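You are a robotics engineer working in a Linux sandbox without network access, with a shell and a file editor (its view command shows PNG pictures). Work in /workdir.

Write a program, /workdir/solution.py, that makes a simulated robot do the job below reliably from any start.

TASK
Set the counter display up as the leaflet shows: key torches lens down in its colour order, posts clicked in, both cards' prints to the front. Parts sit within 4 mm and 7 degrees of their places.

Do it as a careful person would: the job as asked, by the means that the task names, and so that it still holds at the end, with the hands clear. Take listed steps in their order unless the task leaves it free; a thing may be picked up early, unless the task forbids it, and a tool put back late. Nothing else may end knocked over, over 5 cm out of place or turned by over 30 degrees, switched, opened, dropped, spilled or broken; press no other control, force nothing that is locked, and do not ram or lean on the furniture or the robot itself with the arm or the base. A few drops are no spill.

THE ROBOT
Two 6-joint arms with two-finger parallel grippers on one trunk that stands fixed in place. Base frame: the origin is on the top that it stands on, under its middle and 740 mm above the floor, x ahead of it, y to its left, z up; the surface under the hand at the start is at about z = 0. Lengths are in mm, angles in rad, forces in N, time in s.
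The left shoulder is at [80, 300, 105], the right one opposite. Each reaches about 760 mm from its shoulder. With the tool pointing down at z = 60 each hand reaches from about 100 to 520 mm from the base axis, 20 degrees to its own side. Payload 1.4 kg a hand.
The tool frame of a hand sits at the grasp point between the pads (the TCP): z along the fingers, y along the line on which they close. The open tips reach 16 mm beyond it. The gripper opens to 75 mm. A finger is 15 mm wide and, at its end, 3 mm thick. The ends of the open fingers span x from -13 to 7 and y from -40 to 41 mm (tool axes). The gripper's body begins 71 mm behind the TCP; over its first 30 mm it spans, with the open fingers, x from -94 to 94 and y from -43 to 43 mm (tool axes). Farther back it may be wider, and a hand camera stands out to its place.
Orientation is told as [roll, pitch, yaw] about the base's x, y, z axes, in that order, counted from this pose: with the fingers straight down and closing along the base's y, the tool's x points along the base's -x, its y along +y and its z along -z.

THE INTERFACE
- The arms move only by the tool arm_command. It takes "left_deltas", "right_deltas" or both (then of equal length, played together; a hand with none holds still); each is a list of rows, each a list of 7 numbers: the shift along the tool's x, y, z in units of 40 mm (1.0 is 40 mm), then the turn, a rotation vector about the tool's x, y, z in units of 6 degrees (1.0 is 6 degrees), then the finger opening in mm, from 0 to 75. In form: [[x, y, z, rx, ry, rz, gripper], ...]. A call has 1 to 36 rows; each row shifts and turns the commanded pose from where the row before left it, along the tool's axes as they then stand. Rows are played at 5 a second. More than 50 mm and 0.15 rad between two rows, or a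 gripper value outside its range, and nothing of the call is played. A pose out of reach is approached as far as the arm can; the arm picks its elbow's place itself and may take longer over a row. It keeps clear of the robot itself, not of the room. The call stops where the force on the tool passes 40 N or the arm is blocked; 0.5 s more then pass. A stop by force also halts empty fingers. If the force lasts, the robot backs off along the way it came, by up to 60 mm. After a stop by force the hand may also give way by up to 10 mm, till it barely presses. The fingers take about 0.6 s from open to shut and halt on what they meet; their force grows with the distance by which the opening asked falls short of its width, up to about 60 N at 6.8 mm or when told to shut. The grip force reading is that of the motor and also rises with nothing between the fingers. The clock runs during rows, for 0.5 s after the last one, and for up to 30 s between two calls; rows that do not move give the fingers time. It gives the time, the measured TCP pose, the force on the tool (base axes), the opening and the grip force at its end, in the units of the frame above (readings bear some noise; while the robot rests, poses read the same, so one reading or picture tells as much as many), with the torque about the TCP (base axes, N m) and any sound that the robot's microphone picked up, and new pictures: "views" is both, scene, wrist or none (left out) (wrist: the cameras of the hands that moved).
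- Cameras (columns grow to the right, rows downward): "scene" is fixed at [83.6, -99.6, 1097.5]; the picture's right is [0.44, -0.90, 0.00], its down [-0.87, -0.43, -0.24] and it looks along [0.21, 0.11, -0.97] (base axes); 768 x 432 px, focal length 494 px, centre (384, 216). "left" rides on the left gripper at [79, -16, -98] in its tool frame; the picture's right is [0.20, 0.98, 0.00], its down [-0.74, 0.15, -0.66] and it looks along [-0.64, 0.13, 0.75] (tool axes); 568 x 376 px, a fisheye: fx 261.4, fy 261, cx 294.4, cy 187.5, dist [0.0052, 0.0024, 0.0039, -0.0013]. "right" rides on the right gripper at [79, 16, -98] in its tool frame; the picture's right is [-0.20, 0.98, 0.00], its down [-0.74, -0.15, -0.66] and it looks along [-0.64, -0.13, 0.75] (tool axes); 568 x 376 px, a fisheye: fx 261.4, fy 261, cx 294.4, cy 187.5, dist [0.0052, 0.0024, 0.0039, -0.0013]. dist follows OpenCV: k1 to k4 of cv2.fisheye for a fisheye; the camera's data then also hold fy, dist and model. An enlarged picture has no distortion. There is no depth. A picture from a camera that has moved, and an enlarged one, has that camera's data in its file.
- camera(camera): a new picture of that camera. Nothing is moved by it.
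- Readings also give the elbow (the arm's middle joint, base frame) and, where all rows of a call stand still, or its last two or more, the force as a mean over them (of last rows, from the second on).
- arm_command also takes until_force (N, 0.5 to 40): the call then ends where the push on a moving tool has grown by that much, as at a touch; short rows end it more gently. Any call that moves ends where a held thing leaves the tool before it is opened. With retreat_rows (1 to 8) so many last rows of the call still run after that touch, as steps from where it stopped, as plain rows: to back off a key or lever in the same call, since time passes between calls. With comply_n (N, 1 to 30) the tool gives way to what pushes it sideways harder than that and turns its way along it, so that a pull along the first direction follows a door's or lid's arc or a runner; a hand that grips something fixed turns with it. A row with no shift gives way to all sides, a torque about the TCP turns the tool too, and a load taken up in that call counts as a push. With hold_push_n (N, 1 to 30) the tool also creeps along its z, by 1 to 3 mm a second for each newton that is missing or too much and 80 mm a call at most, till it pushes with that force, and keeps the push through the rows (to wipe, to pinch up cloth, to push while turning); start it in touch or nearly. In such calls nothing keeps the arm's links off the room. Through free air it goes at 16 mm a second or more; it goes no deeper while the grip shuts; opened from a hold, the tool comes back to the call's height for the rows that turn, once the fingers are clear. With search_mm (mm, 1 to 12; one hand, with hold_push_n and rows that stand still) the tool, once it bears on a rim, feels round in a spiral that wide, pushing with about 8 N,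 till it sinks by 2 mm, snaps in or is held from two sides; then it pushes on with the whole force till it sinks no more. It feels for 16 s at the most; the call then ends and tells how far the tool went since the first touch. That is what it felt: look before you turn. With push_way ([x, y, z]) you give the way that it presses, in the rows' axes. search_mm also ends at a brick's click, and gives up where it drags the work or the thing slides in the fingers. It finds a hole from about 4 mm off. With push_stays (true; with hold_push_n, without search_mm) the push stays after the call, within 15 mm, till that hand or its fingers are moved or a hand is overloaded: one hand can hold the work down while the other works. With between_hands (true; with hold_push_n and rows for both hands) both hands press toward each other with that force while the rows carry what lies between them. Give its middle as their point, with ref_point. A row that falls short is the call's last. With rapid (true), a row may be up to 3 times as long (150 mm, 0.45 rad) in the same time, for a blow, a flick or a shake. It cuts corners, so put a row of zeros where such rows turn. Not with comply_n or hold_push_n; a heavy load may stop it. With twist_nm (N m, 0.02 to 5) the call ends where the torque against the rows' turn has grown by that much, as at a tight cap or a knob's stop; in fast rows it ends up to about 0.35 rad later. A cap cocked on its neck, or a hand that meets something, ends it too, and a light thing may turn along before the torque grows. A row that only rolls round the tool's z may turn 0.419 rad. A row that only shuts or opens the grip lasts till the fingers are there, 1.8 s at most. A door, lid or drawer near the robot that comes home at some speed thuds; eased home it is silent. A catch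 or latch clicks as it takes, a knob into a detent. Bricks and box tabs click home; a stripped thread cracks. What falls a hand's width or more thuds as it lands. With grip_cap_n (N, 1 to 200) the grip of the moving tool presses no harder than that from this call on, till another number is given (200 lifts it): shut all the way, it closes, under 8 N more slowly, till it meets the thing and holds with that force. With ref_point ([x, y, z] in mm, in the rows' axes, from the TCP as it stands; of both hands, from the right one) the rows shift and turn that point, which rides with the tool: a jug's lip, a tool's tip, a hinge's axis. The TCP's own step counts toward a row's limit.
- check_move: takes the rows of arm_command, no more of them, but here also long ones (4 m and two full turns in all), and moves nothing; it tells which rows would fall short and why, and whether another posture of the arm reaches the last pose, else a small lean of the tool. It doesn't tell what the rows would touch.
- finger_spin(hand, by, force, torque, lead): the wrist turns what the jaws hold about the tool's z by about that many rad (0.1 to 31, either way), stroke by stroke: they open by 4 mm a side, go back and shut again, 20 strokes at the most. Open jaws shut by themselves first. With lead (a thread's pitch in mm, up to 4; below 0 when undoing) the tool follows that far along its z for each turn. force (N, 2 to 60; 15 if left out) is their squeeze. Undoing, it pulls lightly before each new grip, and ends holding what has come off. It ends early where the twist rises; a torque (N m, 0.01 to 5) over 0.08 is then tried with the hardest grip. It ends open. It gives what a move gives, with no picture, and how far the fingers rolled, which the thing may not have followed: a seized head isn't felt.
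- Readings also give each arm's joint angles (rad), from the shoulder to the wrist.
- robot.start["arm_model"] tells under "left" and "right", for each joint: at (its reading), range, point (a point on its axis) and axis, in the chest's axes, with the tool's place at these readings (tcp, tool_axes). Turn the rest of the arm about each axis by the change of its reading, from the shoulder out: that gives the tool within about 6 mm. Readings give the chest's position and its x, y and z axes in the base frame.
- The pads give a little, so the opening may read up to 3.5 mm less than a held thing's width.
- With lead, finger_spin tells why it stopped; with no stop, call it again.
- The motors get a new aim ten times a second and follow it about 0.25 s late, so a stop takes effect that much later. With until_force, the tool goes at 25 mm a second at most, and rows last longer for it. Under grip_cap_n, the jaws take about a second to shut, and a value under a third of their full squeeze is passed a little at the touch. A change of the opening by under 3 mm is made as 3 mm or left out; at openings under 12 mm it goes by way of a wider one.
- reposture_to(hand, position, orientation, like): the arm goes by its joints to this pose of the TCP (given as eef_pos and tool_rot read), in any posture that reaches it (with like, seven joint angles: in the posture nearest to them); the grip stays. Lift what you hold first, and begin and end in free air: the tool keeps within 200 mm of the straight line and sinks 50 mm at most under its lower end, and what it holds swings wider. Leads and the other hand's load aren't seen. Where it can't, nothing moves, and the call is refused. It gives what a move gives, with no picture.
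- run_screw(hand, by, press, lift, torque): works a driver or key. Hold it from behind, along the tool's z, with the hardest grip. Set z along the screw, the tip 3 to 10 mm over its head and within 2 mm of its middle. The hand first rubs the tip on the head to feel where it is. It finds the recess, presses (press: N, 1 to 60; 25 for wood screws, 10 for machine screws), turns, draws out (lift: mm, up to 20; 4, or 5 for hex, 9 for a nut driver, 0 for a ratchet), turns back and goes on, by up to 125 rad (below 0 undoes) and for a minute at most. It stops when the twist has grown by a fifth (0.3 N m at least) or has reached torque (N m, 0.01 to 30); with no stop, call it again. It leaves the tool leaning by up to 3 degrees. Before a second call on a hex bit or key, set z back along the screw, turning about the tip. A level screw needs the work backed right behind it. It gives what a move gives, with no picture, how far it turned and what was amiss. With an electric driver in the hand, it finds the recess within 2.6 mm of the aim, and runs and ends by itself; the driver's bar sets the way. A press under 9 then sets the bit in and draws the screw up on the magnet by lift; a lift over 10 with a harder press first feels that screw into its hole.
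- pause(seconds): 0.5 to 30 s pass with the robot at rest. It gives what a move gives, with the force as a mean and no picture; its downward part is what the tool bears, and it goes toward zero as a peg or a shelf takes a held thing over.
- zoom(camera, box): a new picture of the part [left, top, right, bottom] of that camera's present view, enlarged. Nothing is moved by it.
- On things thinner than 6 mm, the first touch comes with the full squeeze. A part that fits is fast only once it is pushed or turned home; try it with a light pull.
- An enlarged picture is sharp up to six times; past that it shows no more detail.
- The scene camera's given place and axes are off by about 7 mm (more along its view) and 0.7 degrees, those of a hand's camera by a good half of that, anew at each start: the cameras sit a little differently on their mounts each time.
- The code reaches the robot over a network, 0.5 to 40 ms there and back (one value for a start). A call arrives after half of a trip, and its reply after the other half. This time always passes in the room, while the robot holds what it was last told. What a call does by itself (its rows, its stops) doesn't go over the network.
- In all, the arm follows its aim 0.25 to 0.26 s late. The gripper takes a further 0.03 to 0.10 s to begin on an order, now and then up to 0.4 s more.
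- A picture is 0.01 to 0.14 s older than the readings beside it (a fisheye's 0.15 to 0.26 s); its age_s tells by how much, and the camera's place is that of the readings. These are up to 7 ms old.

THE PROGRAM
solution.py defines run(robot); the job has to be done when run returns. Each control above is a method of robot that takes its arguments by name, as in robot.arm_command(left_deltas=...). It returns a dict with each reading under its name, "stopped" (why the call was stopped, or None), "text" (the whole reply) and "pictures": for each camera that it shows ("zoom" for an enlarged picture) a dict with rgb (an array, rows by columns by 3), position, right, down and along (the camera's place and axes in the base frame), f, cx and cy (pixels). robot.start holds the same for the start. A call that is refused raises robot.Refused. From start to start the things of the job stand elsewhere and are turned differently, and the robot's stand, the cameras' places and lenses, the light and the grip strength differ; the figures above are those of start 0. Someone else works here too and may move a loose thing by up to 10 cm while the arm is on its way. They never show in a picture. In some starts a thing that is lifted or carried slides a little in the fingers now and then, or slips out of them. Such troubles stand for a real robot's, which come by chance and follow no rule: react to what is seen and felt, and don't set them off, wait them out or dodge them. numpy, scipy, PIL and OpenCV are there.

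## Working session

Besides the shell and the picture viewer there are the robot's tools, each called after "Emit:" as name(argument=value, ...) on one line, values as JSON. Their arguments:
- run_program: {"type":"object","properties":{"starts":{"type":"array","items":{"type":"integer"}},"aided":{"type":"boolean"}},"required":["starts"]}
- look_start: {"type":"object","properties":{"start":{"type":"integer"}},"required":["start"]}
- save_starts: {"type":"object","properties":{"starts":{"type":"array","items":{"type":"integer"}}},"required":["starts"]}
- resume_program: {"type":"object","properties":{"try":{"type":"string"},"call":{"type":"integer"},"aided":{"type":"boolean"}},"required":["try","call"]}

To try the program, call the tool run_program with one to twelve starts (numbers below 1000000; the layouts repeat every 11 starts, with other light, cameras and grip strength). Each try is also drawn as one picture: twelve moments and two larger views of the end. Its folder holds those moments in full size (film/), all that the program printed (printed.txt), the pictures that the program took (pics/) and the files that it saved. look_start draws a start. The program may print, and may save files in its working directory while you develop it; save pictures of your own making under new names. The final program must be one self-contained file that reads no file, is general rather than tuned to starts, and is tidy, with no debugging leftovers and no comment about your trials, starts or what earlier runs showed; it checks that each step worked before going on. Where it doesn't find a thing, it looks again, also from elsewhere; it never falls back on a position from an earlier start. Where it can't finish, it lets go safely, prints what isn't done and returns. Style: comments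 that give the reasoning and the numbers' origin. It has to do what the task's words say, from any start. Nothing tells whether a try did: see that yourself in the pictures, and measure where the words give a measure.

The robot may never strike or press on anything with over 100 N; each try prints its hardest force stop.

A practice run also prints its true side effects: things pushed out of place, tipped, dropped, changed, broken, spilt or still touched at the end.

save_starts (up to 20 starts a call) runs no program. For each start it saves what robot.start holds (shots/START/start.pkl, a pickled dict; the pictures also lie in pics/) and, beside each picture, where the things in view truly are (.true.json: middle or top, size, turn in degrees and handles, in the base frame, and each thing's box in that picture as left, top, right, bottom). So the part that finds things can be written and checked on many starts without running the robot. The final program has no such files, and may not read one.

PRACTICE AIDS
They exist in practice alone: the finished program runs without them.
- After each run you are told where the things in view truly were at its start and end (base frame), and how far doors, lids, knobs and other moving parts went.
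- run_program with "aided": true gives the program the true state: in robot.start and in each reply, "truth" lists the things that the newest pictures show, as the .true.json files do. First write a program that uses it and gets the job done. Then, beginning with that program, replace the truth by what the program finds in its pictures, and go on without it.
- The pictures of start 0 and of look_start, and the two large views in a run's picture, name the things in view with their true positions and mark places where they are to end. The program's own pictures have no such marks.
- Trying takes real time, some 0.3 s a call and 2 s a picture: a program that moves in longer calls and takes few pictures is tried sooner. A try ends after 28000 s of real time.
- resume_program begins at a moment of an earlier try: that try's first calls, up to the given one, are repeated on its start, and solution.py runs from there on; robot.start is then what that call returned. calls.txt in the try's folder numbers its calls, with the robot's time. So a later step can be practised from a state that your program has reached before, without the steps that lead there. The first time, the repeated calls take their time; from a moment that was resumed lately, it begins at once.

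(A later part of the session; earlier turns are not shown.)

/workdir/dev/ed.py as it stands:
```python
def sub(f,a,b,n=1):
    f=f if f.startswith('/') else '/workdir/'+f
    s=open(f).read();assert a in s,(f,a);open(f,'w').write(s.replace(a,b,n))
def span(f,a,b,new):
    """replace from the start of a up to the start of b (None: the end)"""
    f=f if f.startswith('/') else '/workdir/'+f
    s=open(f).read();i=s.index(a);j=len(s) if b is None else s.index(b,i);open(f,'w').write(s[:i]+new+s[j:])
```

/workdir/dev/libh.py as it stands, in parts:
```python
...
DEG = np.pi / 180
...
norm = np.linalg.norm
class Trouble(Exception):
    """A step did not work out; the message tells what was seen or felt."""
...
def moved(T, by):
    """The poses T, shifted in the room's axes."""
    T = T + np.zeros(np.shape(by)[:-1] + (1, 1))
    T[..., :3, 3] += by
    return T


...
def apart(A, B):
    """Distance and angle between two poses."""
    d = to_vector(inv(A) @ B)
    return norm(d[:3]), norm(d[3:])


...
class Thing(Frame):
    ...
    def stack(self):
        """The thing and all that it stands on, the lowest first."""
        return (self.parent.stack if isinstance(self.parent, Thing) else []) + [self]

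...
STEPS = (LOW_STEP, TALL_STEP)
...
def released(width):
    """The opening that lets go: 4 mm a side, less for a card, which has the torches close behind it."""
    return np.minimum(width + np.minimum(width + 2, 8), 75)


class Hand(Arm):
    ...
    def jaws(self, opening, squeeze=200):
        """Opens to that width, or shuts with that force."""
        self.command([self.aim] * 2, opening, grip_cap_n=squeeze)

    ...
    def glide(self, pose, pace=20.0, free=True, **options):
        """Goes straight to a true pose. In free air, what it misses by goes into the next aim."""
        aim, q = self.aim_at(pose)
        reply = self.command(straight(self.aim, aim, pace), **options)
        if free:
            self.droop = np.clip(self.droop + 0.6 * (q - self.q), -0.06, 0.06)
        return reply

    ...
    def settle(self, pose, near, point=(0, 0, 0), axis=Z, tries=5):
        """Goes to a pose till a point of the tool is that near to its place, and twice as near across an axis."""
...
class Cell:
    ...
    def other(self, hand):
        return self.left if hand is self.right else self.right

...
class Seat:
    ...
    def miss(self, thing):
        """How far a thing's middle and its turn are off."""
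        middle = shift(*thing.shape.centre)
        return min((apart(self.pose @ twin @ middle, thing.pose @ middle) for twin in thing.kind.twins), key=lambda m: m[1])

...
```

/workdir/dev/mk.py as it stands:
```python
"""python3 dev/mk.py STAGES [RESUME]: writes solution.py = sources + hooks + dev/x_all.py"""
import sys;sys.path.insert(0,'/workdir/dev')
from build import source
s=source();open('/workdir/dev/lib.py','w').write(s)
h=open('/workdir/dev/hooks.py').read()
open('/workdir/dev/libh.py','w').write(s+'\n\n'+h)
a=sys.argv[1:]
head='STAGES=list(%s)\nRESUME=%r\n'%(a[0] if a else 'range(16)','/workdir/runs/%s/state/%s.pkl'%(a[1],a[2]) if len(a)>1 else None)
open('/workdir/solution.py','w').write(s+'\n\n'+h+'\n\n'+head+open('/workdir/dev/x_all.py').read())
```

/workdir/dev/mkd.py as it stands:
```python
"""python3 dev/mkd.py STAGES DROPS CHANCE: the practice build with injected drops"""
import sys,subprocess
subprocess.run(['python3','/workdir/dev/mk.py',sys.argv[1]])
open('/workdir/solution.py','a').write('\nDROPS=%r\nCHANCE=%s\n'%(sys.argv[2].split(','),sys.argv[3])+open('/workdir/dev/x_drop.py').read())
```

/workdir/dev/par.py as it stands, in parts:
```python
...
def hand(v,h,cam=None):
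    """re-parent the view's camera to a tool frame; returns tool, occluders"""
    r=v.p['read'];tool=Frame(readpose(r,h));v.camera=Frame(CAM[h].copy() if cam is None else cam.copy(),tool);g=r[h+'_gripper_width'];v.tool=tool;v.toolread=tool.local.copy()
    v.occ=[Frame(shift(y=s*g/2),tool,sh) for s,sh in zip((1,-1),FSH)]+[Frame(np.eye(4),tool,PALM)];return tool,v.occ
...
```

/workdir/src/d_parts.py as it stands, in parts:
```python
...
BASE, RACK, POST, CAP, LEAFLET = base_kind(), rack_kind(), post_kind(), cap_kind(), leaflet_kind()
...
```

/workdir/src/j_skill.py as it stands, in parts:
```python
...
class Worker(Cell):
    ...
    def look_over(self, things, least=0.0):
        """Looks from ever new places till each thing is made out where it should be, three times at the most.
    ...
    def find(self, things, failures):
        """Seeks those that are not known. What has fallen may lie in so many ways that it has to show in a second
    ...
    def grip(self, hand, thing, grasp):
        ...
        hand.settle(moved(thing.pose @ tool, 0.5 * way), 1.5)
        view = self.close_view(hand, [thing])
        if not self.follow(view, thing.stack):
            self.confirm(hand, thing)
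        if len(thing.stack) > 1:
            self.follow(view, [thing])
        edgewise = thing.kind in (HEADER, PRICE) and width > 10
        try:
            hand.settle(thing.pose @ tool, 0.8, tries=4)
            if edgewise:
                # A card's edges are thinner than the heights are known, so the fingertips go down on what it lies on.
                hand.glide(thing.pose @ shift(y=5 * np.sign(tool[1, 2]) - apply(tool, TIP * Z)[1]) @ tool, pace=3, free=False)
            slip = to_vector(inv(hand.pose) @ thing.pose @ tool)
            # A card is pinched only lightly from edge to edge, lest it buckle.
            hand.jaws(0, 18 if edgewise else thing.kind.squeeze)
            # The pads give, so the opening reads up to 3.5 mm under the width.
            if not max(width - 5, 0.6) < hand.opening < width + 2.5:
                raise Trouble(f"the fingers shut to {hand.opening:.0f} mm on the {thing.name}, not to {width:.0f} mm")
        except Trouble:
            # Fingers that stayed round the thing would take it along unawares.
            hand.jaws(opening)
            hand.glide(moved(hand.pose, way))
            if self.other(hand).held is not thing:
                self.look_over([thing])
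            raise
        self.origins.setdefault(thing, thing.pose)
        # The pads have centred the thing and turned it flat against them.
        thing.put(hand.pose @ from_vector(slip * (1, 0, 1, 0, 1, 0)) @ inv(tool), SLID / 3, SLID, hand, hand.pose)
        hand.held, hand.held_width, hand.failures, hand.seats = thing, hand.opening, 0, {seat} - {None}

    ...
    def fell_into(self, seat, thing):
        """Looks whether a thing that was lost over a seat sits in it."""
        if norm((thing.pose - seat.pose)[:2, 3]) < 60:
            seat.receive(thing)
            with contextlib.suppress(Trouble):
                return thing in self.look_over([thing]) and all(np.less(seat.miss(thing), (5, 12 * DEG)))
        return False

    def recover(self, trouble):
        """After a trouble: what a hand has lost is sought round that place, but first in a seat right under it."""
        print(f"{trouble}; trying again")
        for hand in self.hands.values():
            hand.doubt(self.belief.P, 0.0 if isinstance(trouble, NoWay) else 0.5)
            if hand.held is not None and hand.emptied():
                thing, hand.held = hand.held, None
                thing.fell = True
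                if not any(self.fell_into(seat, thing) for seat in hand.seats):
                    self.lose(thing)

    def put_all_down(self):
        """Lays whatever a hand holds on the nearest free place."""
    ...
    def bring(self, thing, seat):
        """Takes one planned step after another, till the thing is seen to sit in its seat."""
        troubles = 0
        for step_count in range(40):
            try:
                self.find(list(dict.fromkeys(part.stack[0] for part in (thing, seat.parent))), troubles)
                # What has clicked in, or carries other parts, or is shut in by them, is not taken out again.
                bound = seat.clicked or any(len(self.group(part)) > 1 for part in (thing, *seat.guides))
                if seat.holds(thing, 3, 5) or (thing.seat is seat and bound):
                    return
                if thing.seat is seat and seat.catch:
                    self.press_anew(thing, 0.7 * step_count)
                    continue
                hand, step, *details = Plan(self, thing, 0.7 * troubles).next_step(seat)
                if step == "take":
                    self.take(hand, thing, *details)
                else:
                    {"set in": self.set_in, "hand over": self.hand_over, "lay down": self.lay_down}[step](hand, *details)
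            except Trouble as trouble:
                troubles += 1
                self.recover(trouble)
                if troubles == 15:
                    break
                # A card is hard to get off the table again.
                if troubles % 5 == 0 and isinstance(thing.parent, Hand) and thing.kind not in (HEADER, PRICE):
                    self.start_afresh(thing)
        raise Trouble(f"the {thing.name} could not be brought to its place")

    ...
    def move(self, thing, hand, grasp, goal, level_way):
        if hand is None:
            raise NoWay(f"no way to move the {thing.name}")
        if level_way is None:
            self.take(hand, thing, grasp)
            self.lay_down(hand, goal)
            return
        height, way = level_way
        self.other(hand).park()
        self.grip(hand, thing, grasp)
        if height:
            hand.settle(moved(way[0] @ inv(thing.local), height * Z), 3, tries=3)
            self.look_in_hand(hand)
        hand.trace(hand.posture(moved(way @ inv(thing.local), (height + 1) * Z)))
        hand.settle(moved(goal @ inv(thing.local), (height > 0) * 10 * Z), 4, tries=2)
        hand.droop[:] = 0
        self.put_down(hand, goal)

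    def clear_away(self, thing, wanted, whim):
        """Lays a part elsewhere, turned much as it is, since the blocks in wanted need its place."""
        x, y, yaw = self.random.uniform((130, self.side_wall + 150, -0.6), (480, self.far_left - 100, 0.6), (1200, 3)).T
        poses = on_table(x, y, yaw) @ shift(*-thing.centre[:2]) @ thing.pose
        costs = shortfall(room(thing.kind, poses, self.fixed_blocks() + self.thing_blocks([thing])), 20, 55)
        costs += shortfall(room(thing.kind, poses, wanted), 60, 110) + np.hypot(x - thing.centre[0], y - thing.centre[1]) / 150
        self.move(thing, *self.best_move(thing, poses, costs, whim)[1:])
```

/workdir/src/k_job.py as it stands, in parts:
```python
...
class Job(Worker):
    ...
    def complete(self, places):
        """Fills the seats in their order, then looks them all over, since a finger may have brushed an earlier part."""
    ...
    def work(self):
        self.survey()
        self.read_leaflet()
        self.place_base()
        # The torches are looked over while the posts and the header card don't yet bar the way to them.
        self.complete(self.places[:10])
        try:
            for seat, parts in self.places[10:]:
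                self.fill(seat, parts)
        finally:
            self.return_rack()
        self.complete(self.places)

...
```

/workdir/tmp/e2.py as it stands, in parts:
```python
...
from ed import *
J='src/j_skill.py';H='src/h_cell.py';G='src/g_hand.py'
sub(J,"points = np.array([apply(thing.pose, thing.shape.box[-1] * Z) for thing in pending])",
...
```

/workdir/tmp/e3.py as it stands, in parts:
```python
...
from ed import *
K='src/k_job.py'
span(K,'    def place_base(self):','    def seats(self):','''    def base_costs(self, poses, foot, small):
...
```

```bash
cd /workdir; cp -r src keep/src_w15a; python3 - <<'E'
import sys;sys.path.insert(0,'dev')
from ed import sub
f='src/j_skill.py'
sub(f,'''            hand.settle(thing.pose @ tool, 0.8, tries=4)
''','''            # In free air a hand misses by 6 mm at the first go and by 2 mm at the second.
            for _ in range(2):
                hand.settle(thing.pose @ tool, 0.8, tries=2)
                if apart(hand.pose, thing.pose @ tool)[0] > 6:
                    raise Trouble(f"the fingers meet something on their way to the {thing.name}")
''')
sub(f,'''            hand.jaws(opening)
            hand.glide(moved(hand.pose, way))
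            if self.other(hand).held is not thing:
                self.look_over([thing])
            raise
''','''            hand.droop[:] = 0
            hand.glide(hand.pose, free=False)
            hand.jaws(opening)
            hand.glide(moved(hand.pose, way))
            if self.other(hand).held is not thing:
                # A neighbour may have rolled or been moved into the way.
                self.look_over([thing] + [other for other in self.things if other is not thing and other.parent is None
                                          and other.found and other.kind.small and norm(other.centre - thing.centre) < 150])
            raise
''')
sub(f,'''                thing, hand.held = hand.held, None
                thing.fell = True
''','''                thing, hand.held = hand.held, None
                thing.fell = True
                # It may still hang on the shut fingers, as a step does when they get in between its cups.
                with contextlib.suppress(Trouble):
                    hand.jaws(released(hand.held_width))
''')
sub(f,'''                return thing in self.look_over([thing]) and all(np.less(seat.miss(thing), (5, 12 * DEG)))
        return False
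''','''                if thing in self.look_over([thing]) and all(np.less(seat.miss(thing), (5, 12 * DEG))):
                    # A step that rides on its seat's low rim looks much like one that sits in it, so it is set in anew.
                    thing.seat = None if thing.kind in STEPS else seat
                    return True
        return False
''')
sub(f,'''                self.find(list(dict.fromkeys(part.stack[0] for part in (thing, seat.parent))), troubles)
''','''                self.find([part for part in self.things if part.parent is None], troubles)
''')
f='src/k_job.py'
sub(f,'''        # The torches are looked over while the posts and the header card don't yet bar the way to them.
        self.complete(self.places[:10])
''','''        # The steps are looked over while they can still be taken, and the torches before the posts bar the way to them.
        self.complete(self.places[:2])
        self.complete(self.places[:10])
''')
E
sed -n 1,75p src/d_parts.py
```

```text
# ----------------------------------------------------------------------------
# The parts. All sizes were measured by fitting these shapes to close pictures. Each has its origin in the
# middle of its underside, x to the right and y to the back as it stands in the display.
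# ----------------------------------------------------------------------------
COLOURS = {"table": (135, 155, 168), "navy": (70, 76, 100), "black": (62, 62, 60), "white": (215, 212, 200),
           "grey": (135, 135, 133), "red": (200, 55, 50), "yellow": (220, 178, 45), "green": (70, 170, 80),
           "purple": (150, 95, 190), "blue": (45, 75, 150), "print": (175, 172, 160)}
TORCH_COLOURS = ("red", "yellow", "green", "purple")
HALF_TURN = turn(z=np.pi)
BASE_TOP, RACK_TOP, POST_LENGTH, GROOVE_FOOT, CUP_DEPTH, CAP_DEPTH = 10.0, 6.0, 155.0, 85.0, 15.0, 8.0
CUPS = (-72, -24, 24, 72)
LEAFLET_LEAN = turn(x=-31.2 * DEG)
LEAFLET_DISCS = apply(LEAFLET_LEAN, [(x, 0, z) for z in (55.1, 31.3) for x in (66, 89.2, 112.4, 135.2)])


def plate(hx, hy, radius, top, y=0.0):
    arc = radius * np.array([(np.cos(a) - 1, np.sin(a) - 1) for a in np.linspace(0, np.pi / 2, 5)]) + [hx, hy]
    return [(sx * u, y + sy * v, z) for u, v in arc for sx, sy, z in box((1, -1), (1, -1), (0, top))]


def wall(thickness, foot, top, lead):
    """The section of a wall round a seat, from the inside out, with its chamfered lead-in."""
    return [(0, foot), (thickness, foot), (thickness, top), (lead, top), (0, top - 1.15 * lead)]


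def collar(x, y, hx, hy, section):
    """Four walls round a seat with the inner half sizes hx and hy."""
    outer = section[1][0]
    return ([[(x + e * (hx + outer), y + s * (hy + u), z) for u, z in section for e in (1, -1)] for s in (1, -1)]
            + [[(x + s * (hx + u), y + e * hy, z) for u, z in section for e in (1, -1)] for s in (1, -1)])


def cup(x, foot, sides=20):
    # The polygon is a little wider than the circle, so that it has the same mean radius.
    angles, wider = np.linspace(0, 2 * np.pi, sides + 1), 1 + (np.pi / sides) ** 2 / 3
    return [[(x + wider * (13.63 + u) * np.cos(a), wider * (13.63 + u) * np.sin(a), z)
             for u, z in wall(3.37, foot, foot + CUP_DEPTH, 1.6) for a in pair] for pair in zip(angles, angles[1:])]


def oval(hx, front, back, z, power=2.0, sides=20):
    """A level section; a power over 2 makes it squarer than an ellipse."""
    angles = np.arange(sides) * 2 * np.pi / sides
    c, s = np.cos(angles), np.sin(angles)
    r = (np.abs(c) ** power + np.abs(s) ** power) ** (-1 / power)
    return np.c_[hx * r * c, (back + front) / 2 + (back - front) / 2 * r * s, np.full(sides, z)]


def painted(solids, colour):
    return [Piece(corners, colour) for corners in solids]


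def outline_of(blocks, colour):
    """A rough shape from blocks."""
    return Shape([Piece(apply(T, np.array(plate(hx, hy, r, 2 * hz)) - [0, 0, hz]), colour) for T, (hx, hy, hz, r) in blocks])


def pinches(at, closing, approach, width, depth, leans, cost=0.0, room=8.0):
    """Grasps (tool pose, width, opening, cost) that take a spot depth mm behind the fingertips.

    A positive lean tilts the hand toward its camera. The finger is a wedge whose middle runs 20 degrees off
    the tool's z, so a lean near that centres it on the spot and gives the camera its best view."""
    pad = shift(*(-FINGER_BACK * depth - (1, 0, TIP)))
    return [(from_axes(sign * np.array(closing), approach, np.array(at, float)) @ turn(y=-lean * DEG) @ pad,
             width, min(width + 2 * room, 75), cost + ((lean - 15) / (35 if lean > 15 else 25)) ** 2)
            for sign in (1, -1) for lean in leans]


def level(angle):
    return np.array([np.cos(angle * DEG), np.sin(angle * DEG), 0])


def lying(shape, *turns):
    """The poses in which a shape rests on the table after these turns."""
    return [moved(T, -Z * apply(T, shape.corners)[:, 2].min()) for T in turns]
```

```bash
cd /workdir; python3 - <<'E'
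import sys;sys.path.insert(0,'dev')
from ed import sub
f='src/j_skill.py'
sub(f,'''                self.look_over([thing] + [other for other in self.things if other is not thing and other.parent is None
                                          and other.found and other.kind.small and norm(other.centre - thing.centre) < 150])
''','''                near = [other for other in self.things if other.found and other.parent is None and norm(other.centre - thing.centre) < 150]
                self.look_over([thing] + [other for other in near if other is not thing and other.kind not in (LEAFLET, RACK, BASE)])
''')
sub(f,'''                self.find([part for part in self.things if part.parent is None], troubles)
''','''                self.find([part for part in self.things if not part.found], troubles)
''')
E
sed -n 75,274p src/d_parts.py; cat dev/x_drop.py
```

```text
class Kind:
    """One sort of part: how it looks, what room it takes, how it rests and how it may be taken."""

    def __init__(self, name, shape, blocks, rests=(np.eye(4),), grasps=(), squeeze=25, twins=(np.eye(4),), signs=None,
                 flats=None, makeshifts=(), slants=()):
        self.name, self.shape, self.blocks, self.rests = name, shape, blocks, list(rests)
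        # If flats is given, it is steady enough to be set in only with the pads closing along that axis.
        self.grasps, self.squeeze, self.twins, self.flats = list(grasps), squeeze, twins, flats
        # Further grasps, which serve only to get it out of an awkward place.
        self.makeshifts = list(makeshifts)
        # Further poses in which it may end after a fall, leaning on something or standing on an edge.
        self.slants = lying(shape, *slants)
        # It is sought by the colours in signs and by a rough shape. It most likely rests in the first way.
        self.oddness = [0.0] + [0.2 if T[2, 2] ** 2 > 0.9 else 0.1 for T in rests[1:]]
        self.yaws = (0, 360)
        colour = shape.pieces[0].colour
        self.signs = signs or (("white", "grey") if colour in ("white", "grey") else (colour,))
        self.sketch = shape if len(shape.pieces) < 12 else outline_of(blocks, colour)
        # Points along the blocks' edges, for the room that it needs while it is carried.
        points = []
        for T, size in blocks:
            for k in range(3):
                spans = [(-h, h) for h in size[:3]]
                spans[k] = np.linspace(-size[k], size[k], 2 + int(size[k] / 15))
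                points.append(apply(T, box(*spans)))
        self.points = np.unique(np.vstack(points).round(3), axis=0)


LEANS = (-45, -30, -15, 0, 12, 24, 36, 48, 60)
ON_SIDES = (turn(x=np.pi / 2), turn(x=-np.pi / 2))
BOTH_WAYS = (np.eye(4), HALF_TURN)


def base_kind():
    solids = [plate(116, 72, 6, BASE_TOP)] + collar(0, -63.2, 40.6, 2, wall(3.7, BASE_TOP, 19.6, 1.5))
    blocks = [block((-116, 116), (-72, 72), (0, BASE_TOP), 6), block((-44.3, 44.3), (-68.9, -57.5), (0, 19.6))]
    for y in (20.9, -29.1):
        solids += collar(0, y, 96.65, 20.63, wall(3.2, BASE_TOP, 14.7, 1.2))
    for x in (-100, 100):
        solids += collar(x, 59.05, 9.2, 7.2, wall(3.6, BASE_TOP, 30, 1.5))
        blocks += [block((x - 12.8, x + 12.8), (48.2, 69.9), (0, 30)), block((0.966 * x, x), (-53, 44.7), (0, 14.7))]
    blocks += [block((-100, 100), ys, (0, 14.7)) for ys in ((-53, -49.7), (-8.5, 0.3), (41.5, 44.7))]
    # It is too wide for the hand; the two ribs between its pockets run over its centre of mass.
    grasps = pinches((0, -4.1, 13.4), Y, -Z, 8.8, 1.5, (0, 8, 16), room=9)
    return Kind("base", Shape(painted(solids, "navy")), blocks, grasps=grasps, squeeze=60)


def step_kind(name, height):
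    deck = height - CUP_DEPTH
    shape = Shape(painted([box((-96, 96), (-20, 20), (0, deck))] + [p for x in CUPS for p in cup(x, deck)], "white"))
    blocks = [block((-96, 96), (-20, 20), (0, deck))] + [block((x - 17, x + 17), (-17, 17), (deck, height), 17) for x in CUPS]
    grasps = pinches((0, 0, max(deck - 10, 5)), Y, -Z, 40, 8 if deck > 15 else 1.5, LEANS, room=6)
    for x, angle in itertools.product(CUPS[1:3], range(0, 180, 30)):
        grasps += pinches((x, 0, height - 5), level(angle), -Z, 34, 6, LEANS, 0.5 + deck / 30, room=4.5)
    for side in (Y, -Y):  # for a step that lies on its side
        grasps += pinches((0, 0, deck / 2) + 8 * side, Z, -side, deck, 8, LEANS, 2, room=6)
    grasps += pinches((0, 0, deck / 2), Y, Z, 40, 8, LEANS, 2, room=6)
    # At the end of its reach the hand leans far outward, for which only the rim of a cup leaves room.
    rims = [grasp for x, angle in itertools.product(CUPS, range(0, 180, 30))
            for grasp in pinches((x, 0, height - 3), level(angle), -Z, 34, 3, (-45, -30, -15, 24, 36, 48), 3 + abs(x) / 30, room=4)]
    return Kind(name, shape, blocks, lying(shape, np.eye(4), *ON_SIDES, turn(x=np.pi)), grasps, 35, BOTH_WAYS, makeshifts=rims)


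def torch_kind(colour):
    """Its z runs from the lens to the tail, and its white crank lies toward -y."""
    head = [oval(r, -r, r, z) for r, z in ((12.9, 0), (12.65, 7), (12.3, 14), (10.35, 22))]
    body = [oval(*s, 2.2) for s in ((9.6, -10, 10.5, 22), (9.7, -13.8, 14.6, 26), (10.6, -15.2, 17, 31), (11.6, -15.6, 17.9, 38),
                                    (11.4, -15.8, 17.7, 45), (10.45, -15.1, 16.5, 51), (8.85, -12, 14.1, 56),
                                    (6.7, -8.1, 10.7, 59.5), (3.3, -1.8, 5.8, 62.4))]
    rim = oval(6.6, -19.2, 18.3, 0, 3.4)[:, :2]
    crank = [(k * x - 0.4 - 0.02 * z, y, 40.5 + m * z) for x, z in rim
             for k, y, m in ((1, -13.4, 1), (0.86, -17.2 + 1.6 * max(0, z / 18.5) ** 2 - 0.02 * z, 0.9))]
    lens = [Piece(np.vstack([oval(r, -r, r, z) for z in (front, 1)]), name) for r, front, name in ((10.4, -0.04, "grey"), (8.95, -0.08, "white"))]
    shape = Shape(painted([np.vstack(head), np.vstack(body)], colour) + [Piece(crank, "white")] + lens, True)
    blocks = [block((-12.8, 12.8), (-12.8, 12.8), (0, 23), 12.8), block((-11.5, 11.5), (-15, 18), (25, 56), 10.5),
              block((-7, 7), (-10, 13), (56, 62.5), 6), block((-5, 5), (-18, -12), (22, 50), 3), block((-4, 4), (-16.4, -12), (50, 59), 2)]
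    # It lies on its head's rim and its body, rolled 15 degrees toward the crank.
    rests = [shift(z=12.8) @ turn(y=93 * DEG) @ turn(z=roll * DEG) for roll in (165, 15)] + [np.eye(4)]
    # The flats of the body are for setting it in; the head is for picking it up. Neither touches the crank or
    # the switch beside the neck.
    grasps = [(T, w, o, cost + 3 * (T[1, 0] > 0)) for T, w, o, cost in pinches((0, 0, 42), X, -Z, 23, 10, (0, 15, 25, 35, 50))]
    for angle in (-30, -15, 0, 15, 30, 150, 165, 180, 195, 210):
        grasps += pinches((0, 0, 8), level(angle + 90), -level(angle), 25.3, 7.5, LEANS)
    # Close to an arm's foot the camera may bar these; then it is drawn out by its round belly or by its two ends.
    makeshifts = []
    for angle in (-15, 0, 15, 165, 180, 195):
        makeshifts += pinches((0, 1, 31.2), Z, -level(angle), 62.4, 3, LEANS, 4)
        for skew, width, cost in ((0, 35, 2.5), (-0.6, 38, 5), (0.6, 38, 5)):
            makeshifts += pinches((0, 0, 42), unit(level(angle + 90) + skew * Z), -level(angle), width, 4, LEANS, cost)
    return Kind(colour + " torch", shape, blocks, rests, grasps, 20, flats=X, makeshifts=makeshifts)


def post_kind():
    top = POST_LENGTH
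    lips = [[(x * hx, s * y, z) for x in (1, -1) for hx, y, z in (
        (9, 2.1, GROOVE_FOOT), (9, 7, GROOVE_FOOT), (9, 7, top - 3), (9, 2.1, top - 3), (8, 6, top), (8, 3.65, top))] for s in (1, -1)]
    web = [(x * hx, s * 2.1, z) for x in (1, -1) for s in (1, -1) for hx, z in ((3.1, GROOVE_FOOT), (3.1, top - 3.2), (1.55, top))]
    shape = Shape(painted([box((-9, 9), (-7, 7), (0, GROOVE_FOOT)), web] + lips, "white"))
    grasps, makeshifts = [], []
    for closing, across, width in ((X, Y, 18), (Y, X, 14)):
        # From a lean of 36 degrees on, the post's foot is out of the camera's view.
        for leans, cost in ((LEANS[:6], 0), (LEANS[6:] + (75,), 1.5)):
            grasps += pinches((0, 0, top - 16), closing, -Z, width, 10, leans, cost)
        for side in (across, -across):
            grasps += pinches((0, 0, 85), closing, side, width, 3.5, LEANS, 2)
            # A fallen post may lie close to other things, which leave only its upper edges or one end free.
            for z, depth in itertools.product((12, 35, 60, 85, 105, 125, 145), (2, -3)):
                makeshifts += pinches((0, 0, z), closing, side, width, depth, (-36, -15, 0, 15, 36), 3 + abs(z - 75) / 15 - depth / 3)
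    return Kind("post", shape, [block((-9, 9), (-7, 7), (0, top))],
                lying(shape, np.eye(4), ON_SIDES[0], turn(y=np.pi / 2)), grasps, 40, BOTH_WAYS,
                makeshifts=makeshifts, slants=[spin(axis, angle * DEG) for axis in (0, 1) for angle in (-65, -35, 35, 65)])


def card_kind(name, hx, height, prints):
    """A card with the patches of its print, (colour, corners), on the side toward -y."""
    face = [(s * x, z) for s in (1, -1) for x, z in ((hx - 2.5, 0), (hx, 4), (hx, height))]
    pieces = [Piece([(x, y, z) for x, z in face for y in (-1.5, 1.5)], "white")]
    pieces += [Piece([(x, y, z) for x, z in corners for y in (-1.52 - 0.01 * k, -1.4)], colour)
               for k, (colour, corners) in enumerate(prints)]
    shape = Shape(pieces)
    depth = height / 10
    grasps = pinches((0, 0, height - depth), Y, -Z, 3, depth, range(-60, 61, 10), room=7)
    for x in (-0.45 * hx, 0.45 * hx):  # off the middle it is less steady, but two hands can hold it at once
        grasps += pinches((x, 0, height - depth), Y, -Z, 3, depth, range(-60, 61, 15), 4, room=7)
    # A fallen card is taken by its faces wherever it stands free, or else gently by its long edges.
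    makeshifts = [grasp for side in (X, -X) for grasp in pinches(height / 2 * Z - (hx - 5) * side, Y, side, 3, 5, LEANS, 4, room=7)]
    for x in hx * np.linspace(-0.8, 0.8, 5):
        for z, side in ((4, Z), (height - 4, -Z)):
            makeshifts += pinches((x, 0, z), Y, side, 3, 4, range(-60, 61, 20), 4 + abs(x) / 15, room=7)
        # The second of these ends over the card; from there the fingers go down as far as they can.
        for side, (depth, cost) in itertools.product((Y, -Y), ((4, 6), (-5, 10))):
            makeshifts += pinches((x, 0, height / 2), Z, side, height, depth, (-30, -15, 0, 15, 30), cost + abs(x) / 15, room=6)
    return Kind(name, shape, [block((-hx, hx), (-1.5, 1.5), (0, height))], lying(shape, *ON_SIDES), grasps, 20,
                signs=["white", "grey"] + [colour for colour, _ in prints], flats=Y, makeshifts=makeshifts,
                slants=[turn(x=angle * DEG) for angle in range(0, 360, 30) if angle % 180 != 90])


def cap_kind():
    shape = Shape([Piece([(a * x, b * y, z) for a in (1, -1) for b in (1, -1)
                          for x, y, z in ((12, 10, 0), (12, 10, 13), (8, 6, 16))], "navy")])
    grasps = []
    for closing, across, width in ((X, Y, 24), (Y, X, 20)):
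        grasps += pinches((0, 0, 8), closing, -Z, width, 4, range(-45, 226, 15))
        for side in (4, -4):  # for a cap that lies close to something
            grasps += pinches(8 * Z + side * across, closing, -Z, width, 4, (-36, -24, -12, 12), 3)
    # At the end of its reach the hand may be able to lean only about a diagonal.
    corners = [grasp for x in (12, -12) for grasp in pinches((0, 0, 8), unit(np.array([x, 10, 0])), -Z, 30, 4, LEANS, 5)]
    rests = lying(shape, np.eye(4), ON_SIDES[0], turn(y=np.pi / 2), turn(x=np.pi))
    return Kind("cap", shape, [block((-12, 12), (-10, 10), (0, 16))], rests, grasps, 20, BOTH_WAYS, makeshifts=corners)


def rack_kind():
    """The holder in which the posts and cards stand at first; its origin is under the price card."""
    solids, blocks = [plate(124, 44, 3, RACK_TOP, 26)], [block((-124, 124), (-18, 70), (0, RACK_TOP))]
    grasps = []
    for x, y, hx, hy, top in ((-100, 0, 9.8, 7.8, 26), (100, 0, 9.8, 7.8, 26), (0, 0, 40.8, 2.1, 16), (0, 52, 97.2, 2.1, 20)):
        solids += collar(x, y, hx, hy, wall(3.2, RACK_TOP, top, 1.2))
        blocks.append(block((x - hx - 3.2, x + hx + 3.2), (y - hy - 3.2, y + hy + 3.2), (0, top)))
        if x:
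            grasps += pinches((x, 0, 18), X, -Z, 26, 6, LEANS) + pinches((x, 0, 18), Y, -Z, 22, 6, LEANS)
    return Kind("rack", Shape(painted(solids, "grey")), blocks, grasps=grasps, squeeze=60, signs=("white", "grey", "blue", "yellow"))


def patch(xs, zs):
    return list(itertools.product(xs, zs))


def leaflet_kind():
    """A leaning board. Its panel "FROM ABOVE" is a dark frame round two pale strips, with a disc for each torch."""
    def sheet(xs, zs, layer, colour):
        return Piece(apply(LEAFLET_LEAN, box(xs, (-0.05 * layer, 1), zs)), colour)

    panel = [sheet((45.4, 155.7), (10.3, 78.8), 1, "navy")] + [sheet((55, 146), zs, 2, "print") for zs in ((22.5, 40), (46.5, 64))]
    kind = Kind("leaflet", Shape([sheet((-211.5, 211.5), (0, 300), 0, "white")] + panel),
                placed(LEAFLET_LEAN, [block((-214, 214), (-2, 150), (0, 303))]), signs=("navy", "black") + TORCH_COLOURS)
    kind.sketch = Shape([sheet((33, 168), (2, 86), 0, "white")] + panel)
    kind.yaws = (-130, -49)  # it faces the robot
    return kind


BASE, RACK, POST, CAP, LEAFLET = base_kind(), rack_kind(), post_kind(), cap_kind(), leaflet_kind()
LOW_STEP, TALL_STEP = step_kind("low step", 23), step_kind("tall step", 47)
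TORCHES = {colour: torch_kind(colour) for colour in TORCH_COLOURS}
HEADER = card_kind("header card", 96.5, 60, [("blue", patch((-96, 96), (4.5, 59.5))), ("white", oval(13.6, 16.4, 43.6, 0)[:, :2] - (76.9, 0)),
                                             ("white", patch((-70, -57), (21.5, 38.5))),
                                             ("yellow", patch([-57], (23.2, 36.8)) + patch([96], (4.5, 59.5)))])
PRICE = card_kind("price card", 40, 34, [("red", patch((-39.4, 39.4), (4.5, 33.3))), ("white", np.array(plate(23.9, 9.5, 6.5, 0, 21.8))[:, :2])])
FINGER_SHAPES = [Shape(painted([finger_points(pair, 100) * [1, side, 1] for pair in zip(FINGER[:, 0], FINGER[1:, 0])], "black"))
                 for side in (1, -1)]
WRIST_SHAPE = outline_of([block(*PALM), block((-77, -11), (-33, 33), (-166, -100), 33)], "black")
CAMERA_SHAPES = {side: Shape(painted([box((68, 108), (y - 18, y + 18), (-132, -92)),
                                      np.vstack([box([75], (y - 9, y + 9), (-128, -108)), box([-15], (-9, 9), (-135, -110))])], "black"))
                 for side, y in (("left", -16), ("right", 16))}
# The pole between the arms leans back to a joint and carries a head; triangulated from the scene pictures.
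POLE_SHAPE = Shape(painted([box((-45, 45), (-45, 45), (0, 95)), box((-165, -60), (-70, 70), (635, 715))] + [
    np.vstack([box((x - 24, x + 24), (-24, 24), [z]) for x, z in ends]) for ends in (((0, 95), (-155, 546)), ((-155, 546), (-150, 680)))], "navy"))
LINK_SHAPES = {k: Shape([Piece(np.vstack([box(*[(v - 0.9 * r, v + 0.9 * r) for v in ball]) for *ball, r in balls]), "black")])
               for k, balls in LINK_BALLS.items()}
# drops injected in practice
class Drop: rng=None;done=set();left=None
_cmd=Hand.command
def _command(s,poses,opening=None,**o):
    if Drop.left is not None and s.held is not None and opening is None and not o:
        if Drop.left+2<=len(poses):
            k=Drop.left;Drop.left=None;t=s.held
            steps=[to_vector(inv(a)@b) for a,b in zip([s.aim]+poses,poses[:k+2])]
            rows=[[*map(float,d[:3]/40),*map(float,d[3:]/(6*DEG)),0. if i<k else min(75.,s.held_width+5)] for i,d in enumerate(steps)]
            s.cell.call('arm_command',**{s.side+'_deltas':rows});s.aim=poses[k+1]
            note('DROP',t.name,brief(t.pose))
            _cmd(s,[s.aim]*2,0)
            note('DROP did not leave');return _cmd(s,poses[k+2:] or [s.aim],0)
        Drop.left=max(0,Drop.left-len(poses))
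    return _cmd(s,poses,opening,**o)
Hand.command=_command
_grip=Worker.grip
def _grip2(s,hand,thing,grasp):
    _grip(s,hand,thing,grasp)
    if thing.name in DROPS and thing not in Drop.done and Drop.rng.random()<CHANCE:
        Drop.left=int(Drop.rng.integers(2,17))
    Drop.done.add(thing)
Worker.grip=_grip2
_x_run=run
def _work(s):
    Drop.rng=np.random.default_rng(int(abs(s.robot.start['pictures']['scene']['position'][0])*1000)+int(time.time()))
    s.survey();s.read_leaflet();s.place_base()
    for k in STAGES:
        try: s.fill(*s.places[k])
        except Trouble as e:
            print('GAVE UP',e);dump();s.withdraw()
            if k in(0,1,10,11): break
    s.return_rack()
Job.work=_work
```

```bash
cd /workdir; python3 dev/mkd.py "(0,1)" "low step,tall step" 1; echo "LIMIT=2300" >> solution.py; python3 -c "import runpy;runpy.run_path('solution.py')" && echo ok; cat dev/dsum.py
```

```text
ok
"""python3 dev/dsum.py RUN [STARTS]: what followed each injected drop"""
import sys,glob,re,itertools
run=sys.argv[1];want=sys.argv[2:]
for d in sorted(glob.glob('/workdir/runs/%s_start*'%run),key=lambda d:int(d.split('start')[-1])):
    k=d.split('start')[-1]
    if want and k not in want: continue
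    L=open(d+'/log.txt').read().split('\n');print('== start',k)
    on=False;out=[]
    for l in L:
        if 'DROP' in l: on=True
        if on and ('SAY' in l or 'DROP' in l or ' PLAN ' in l or 'DONE' in l or (' rec ' in l and 'True' in l) or 'STATE end' in l): out.append(l)
    last=None;n=0
    for l in out:
        key=l.split("] ",1)[-1][:38]
        if key==last: n+=1;continue
        if n: print('      x',n+1)
        n=0;last=key;print('  ',l[:135])
    if n: print('      x',n+1)
```

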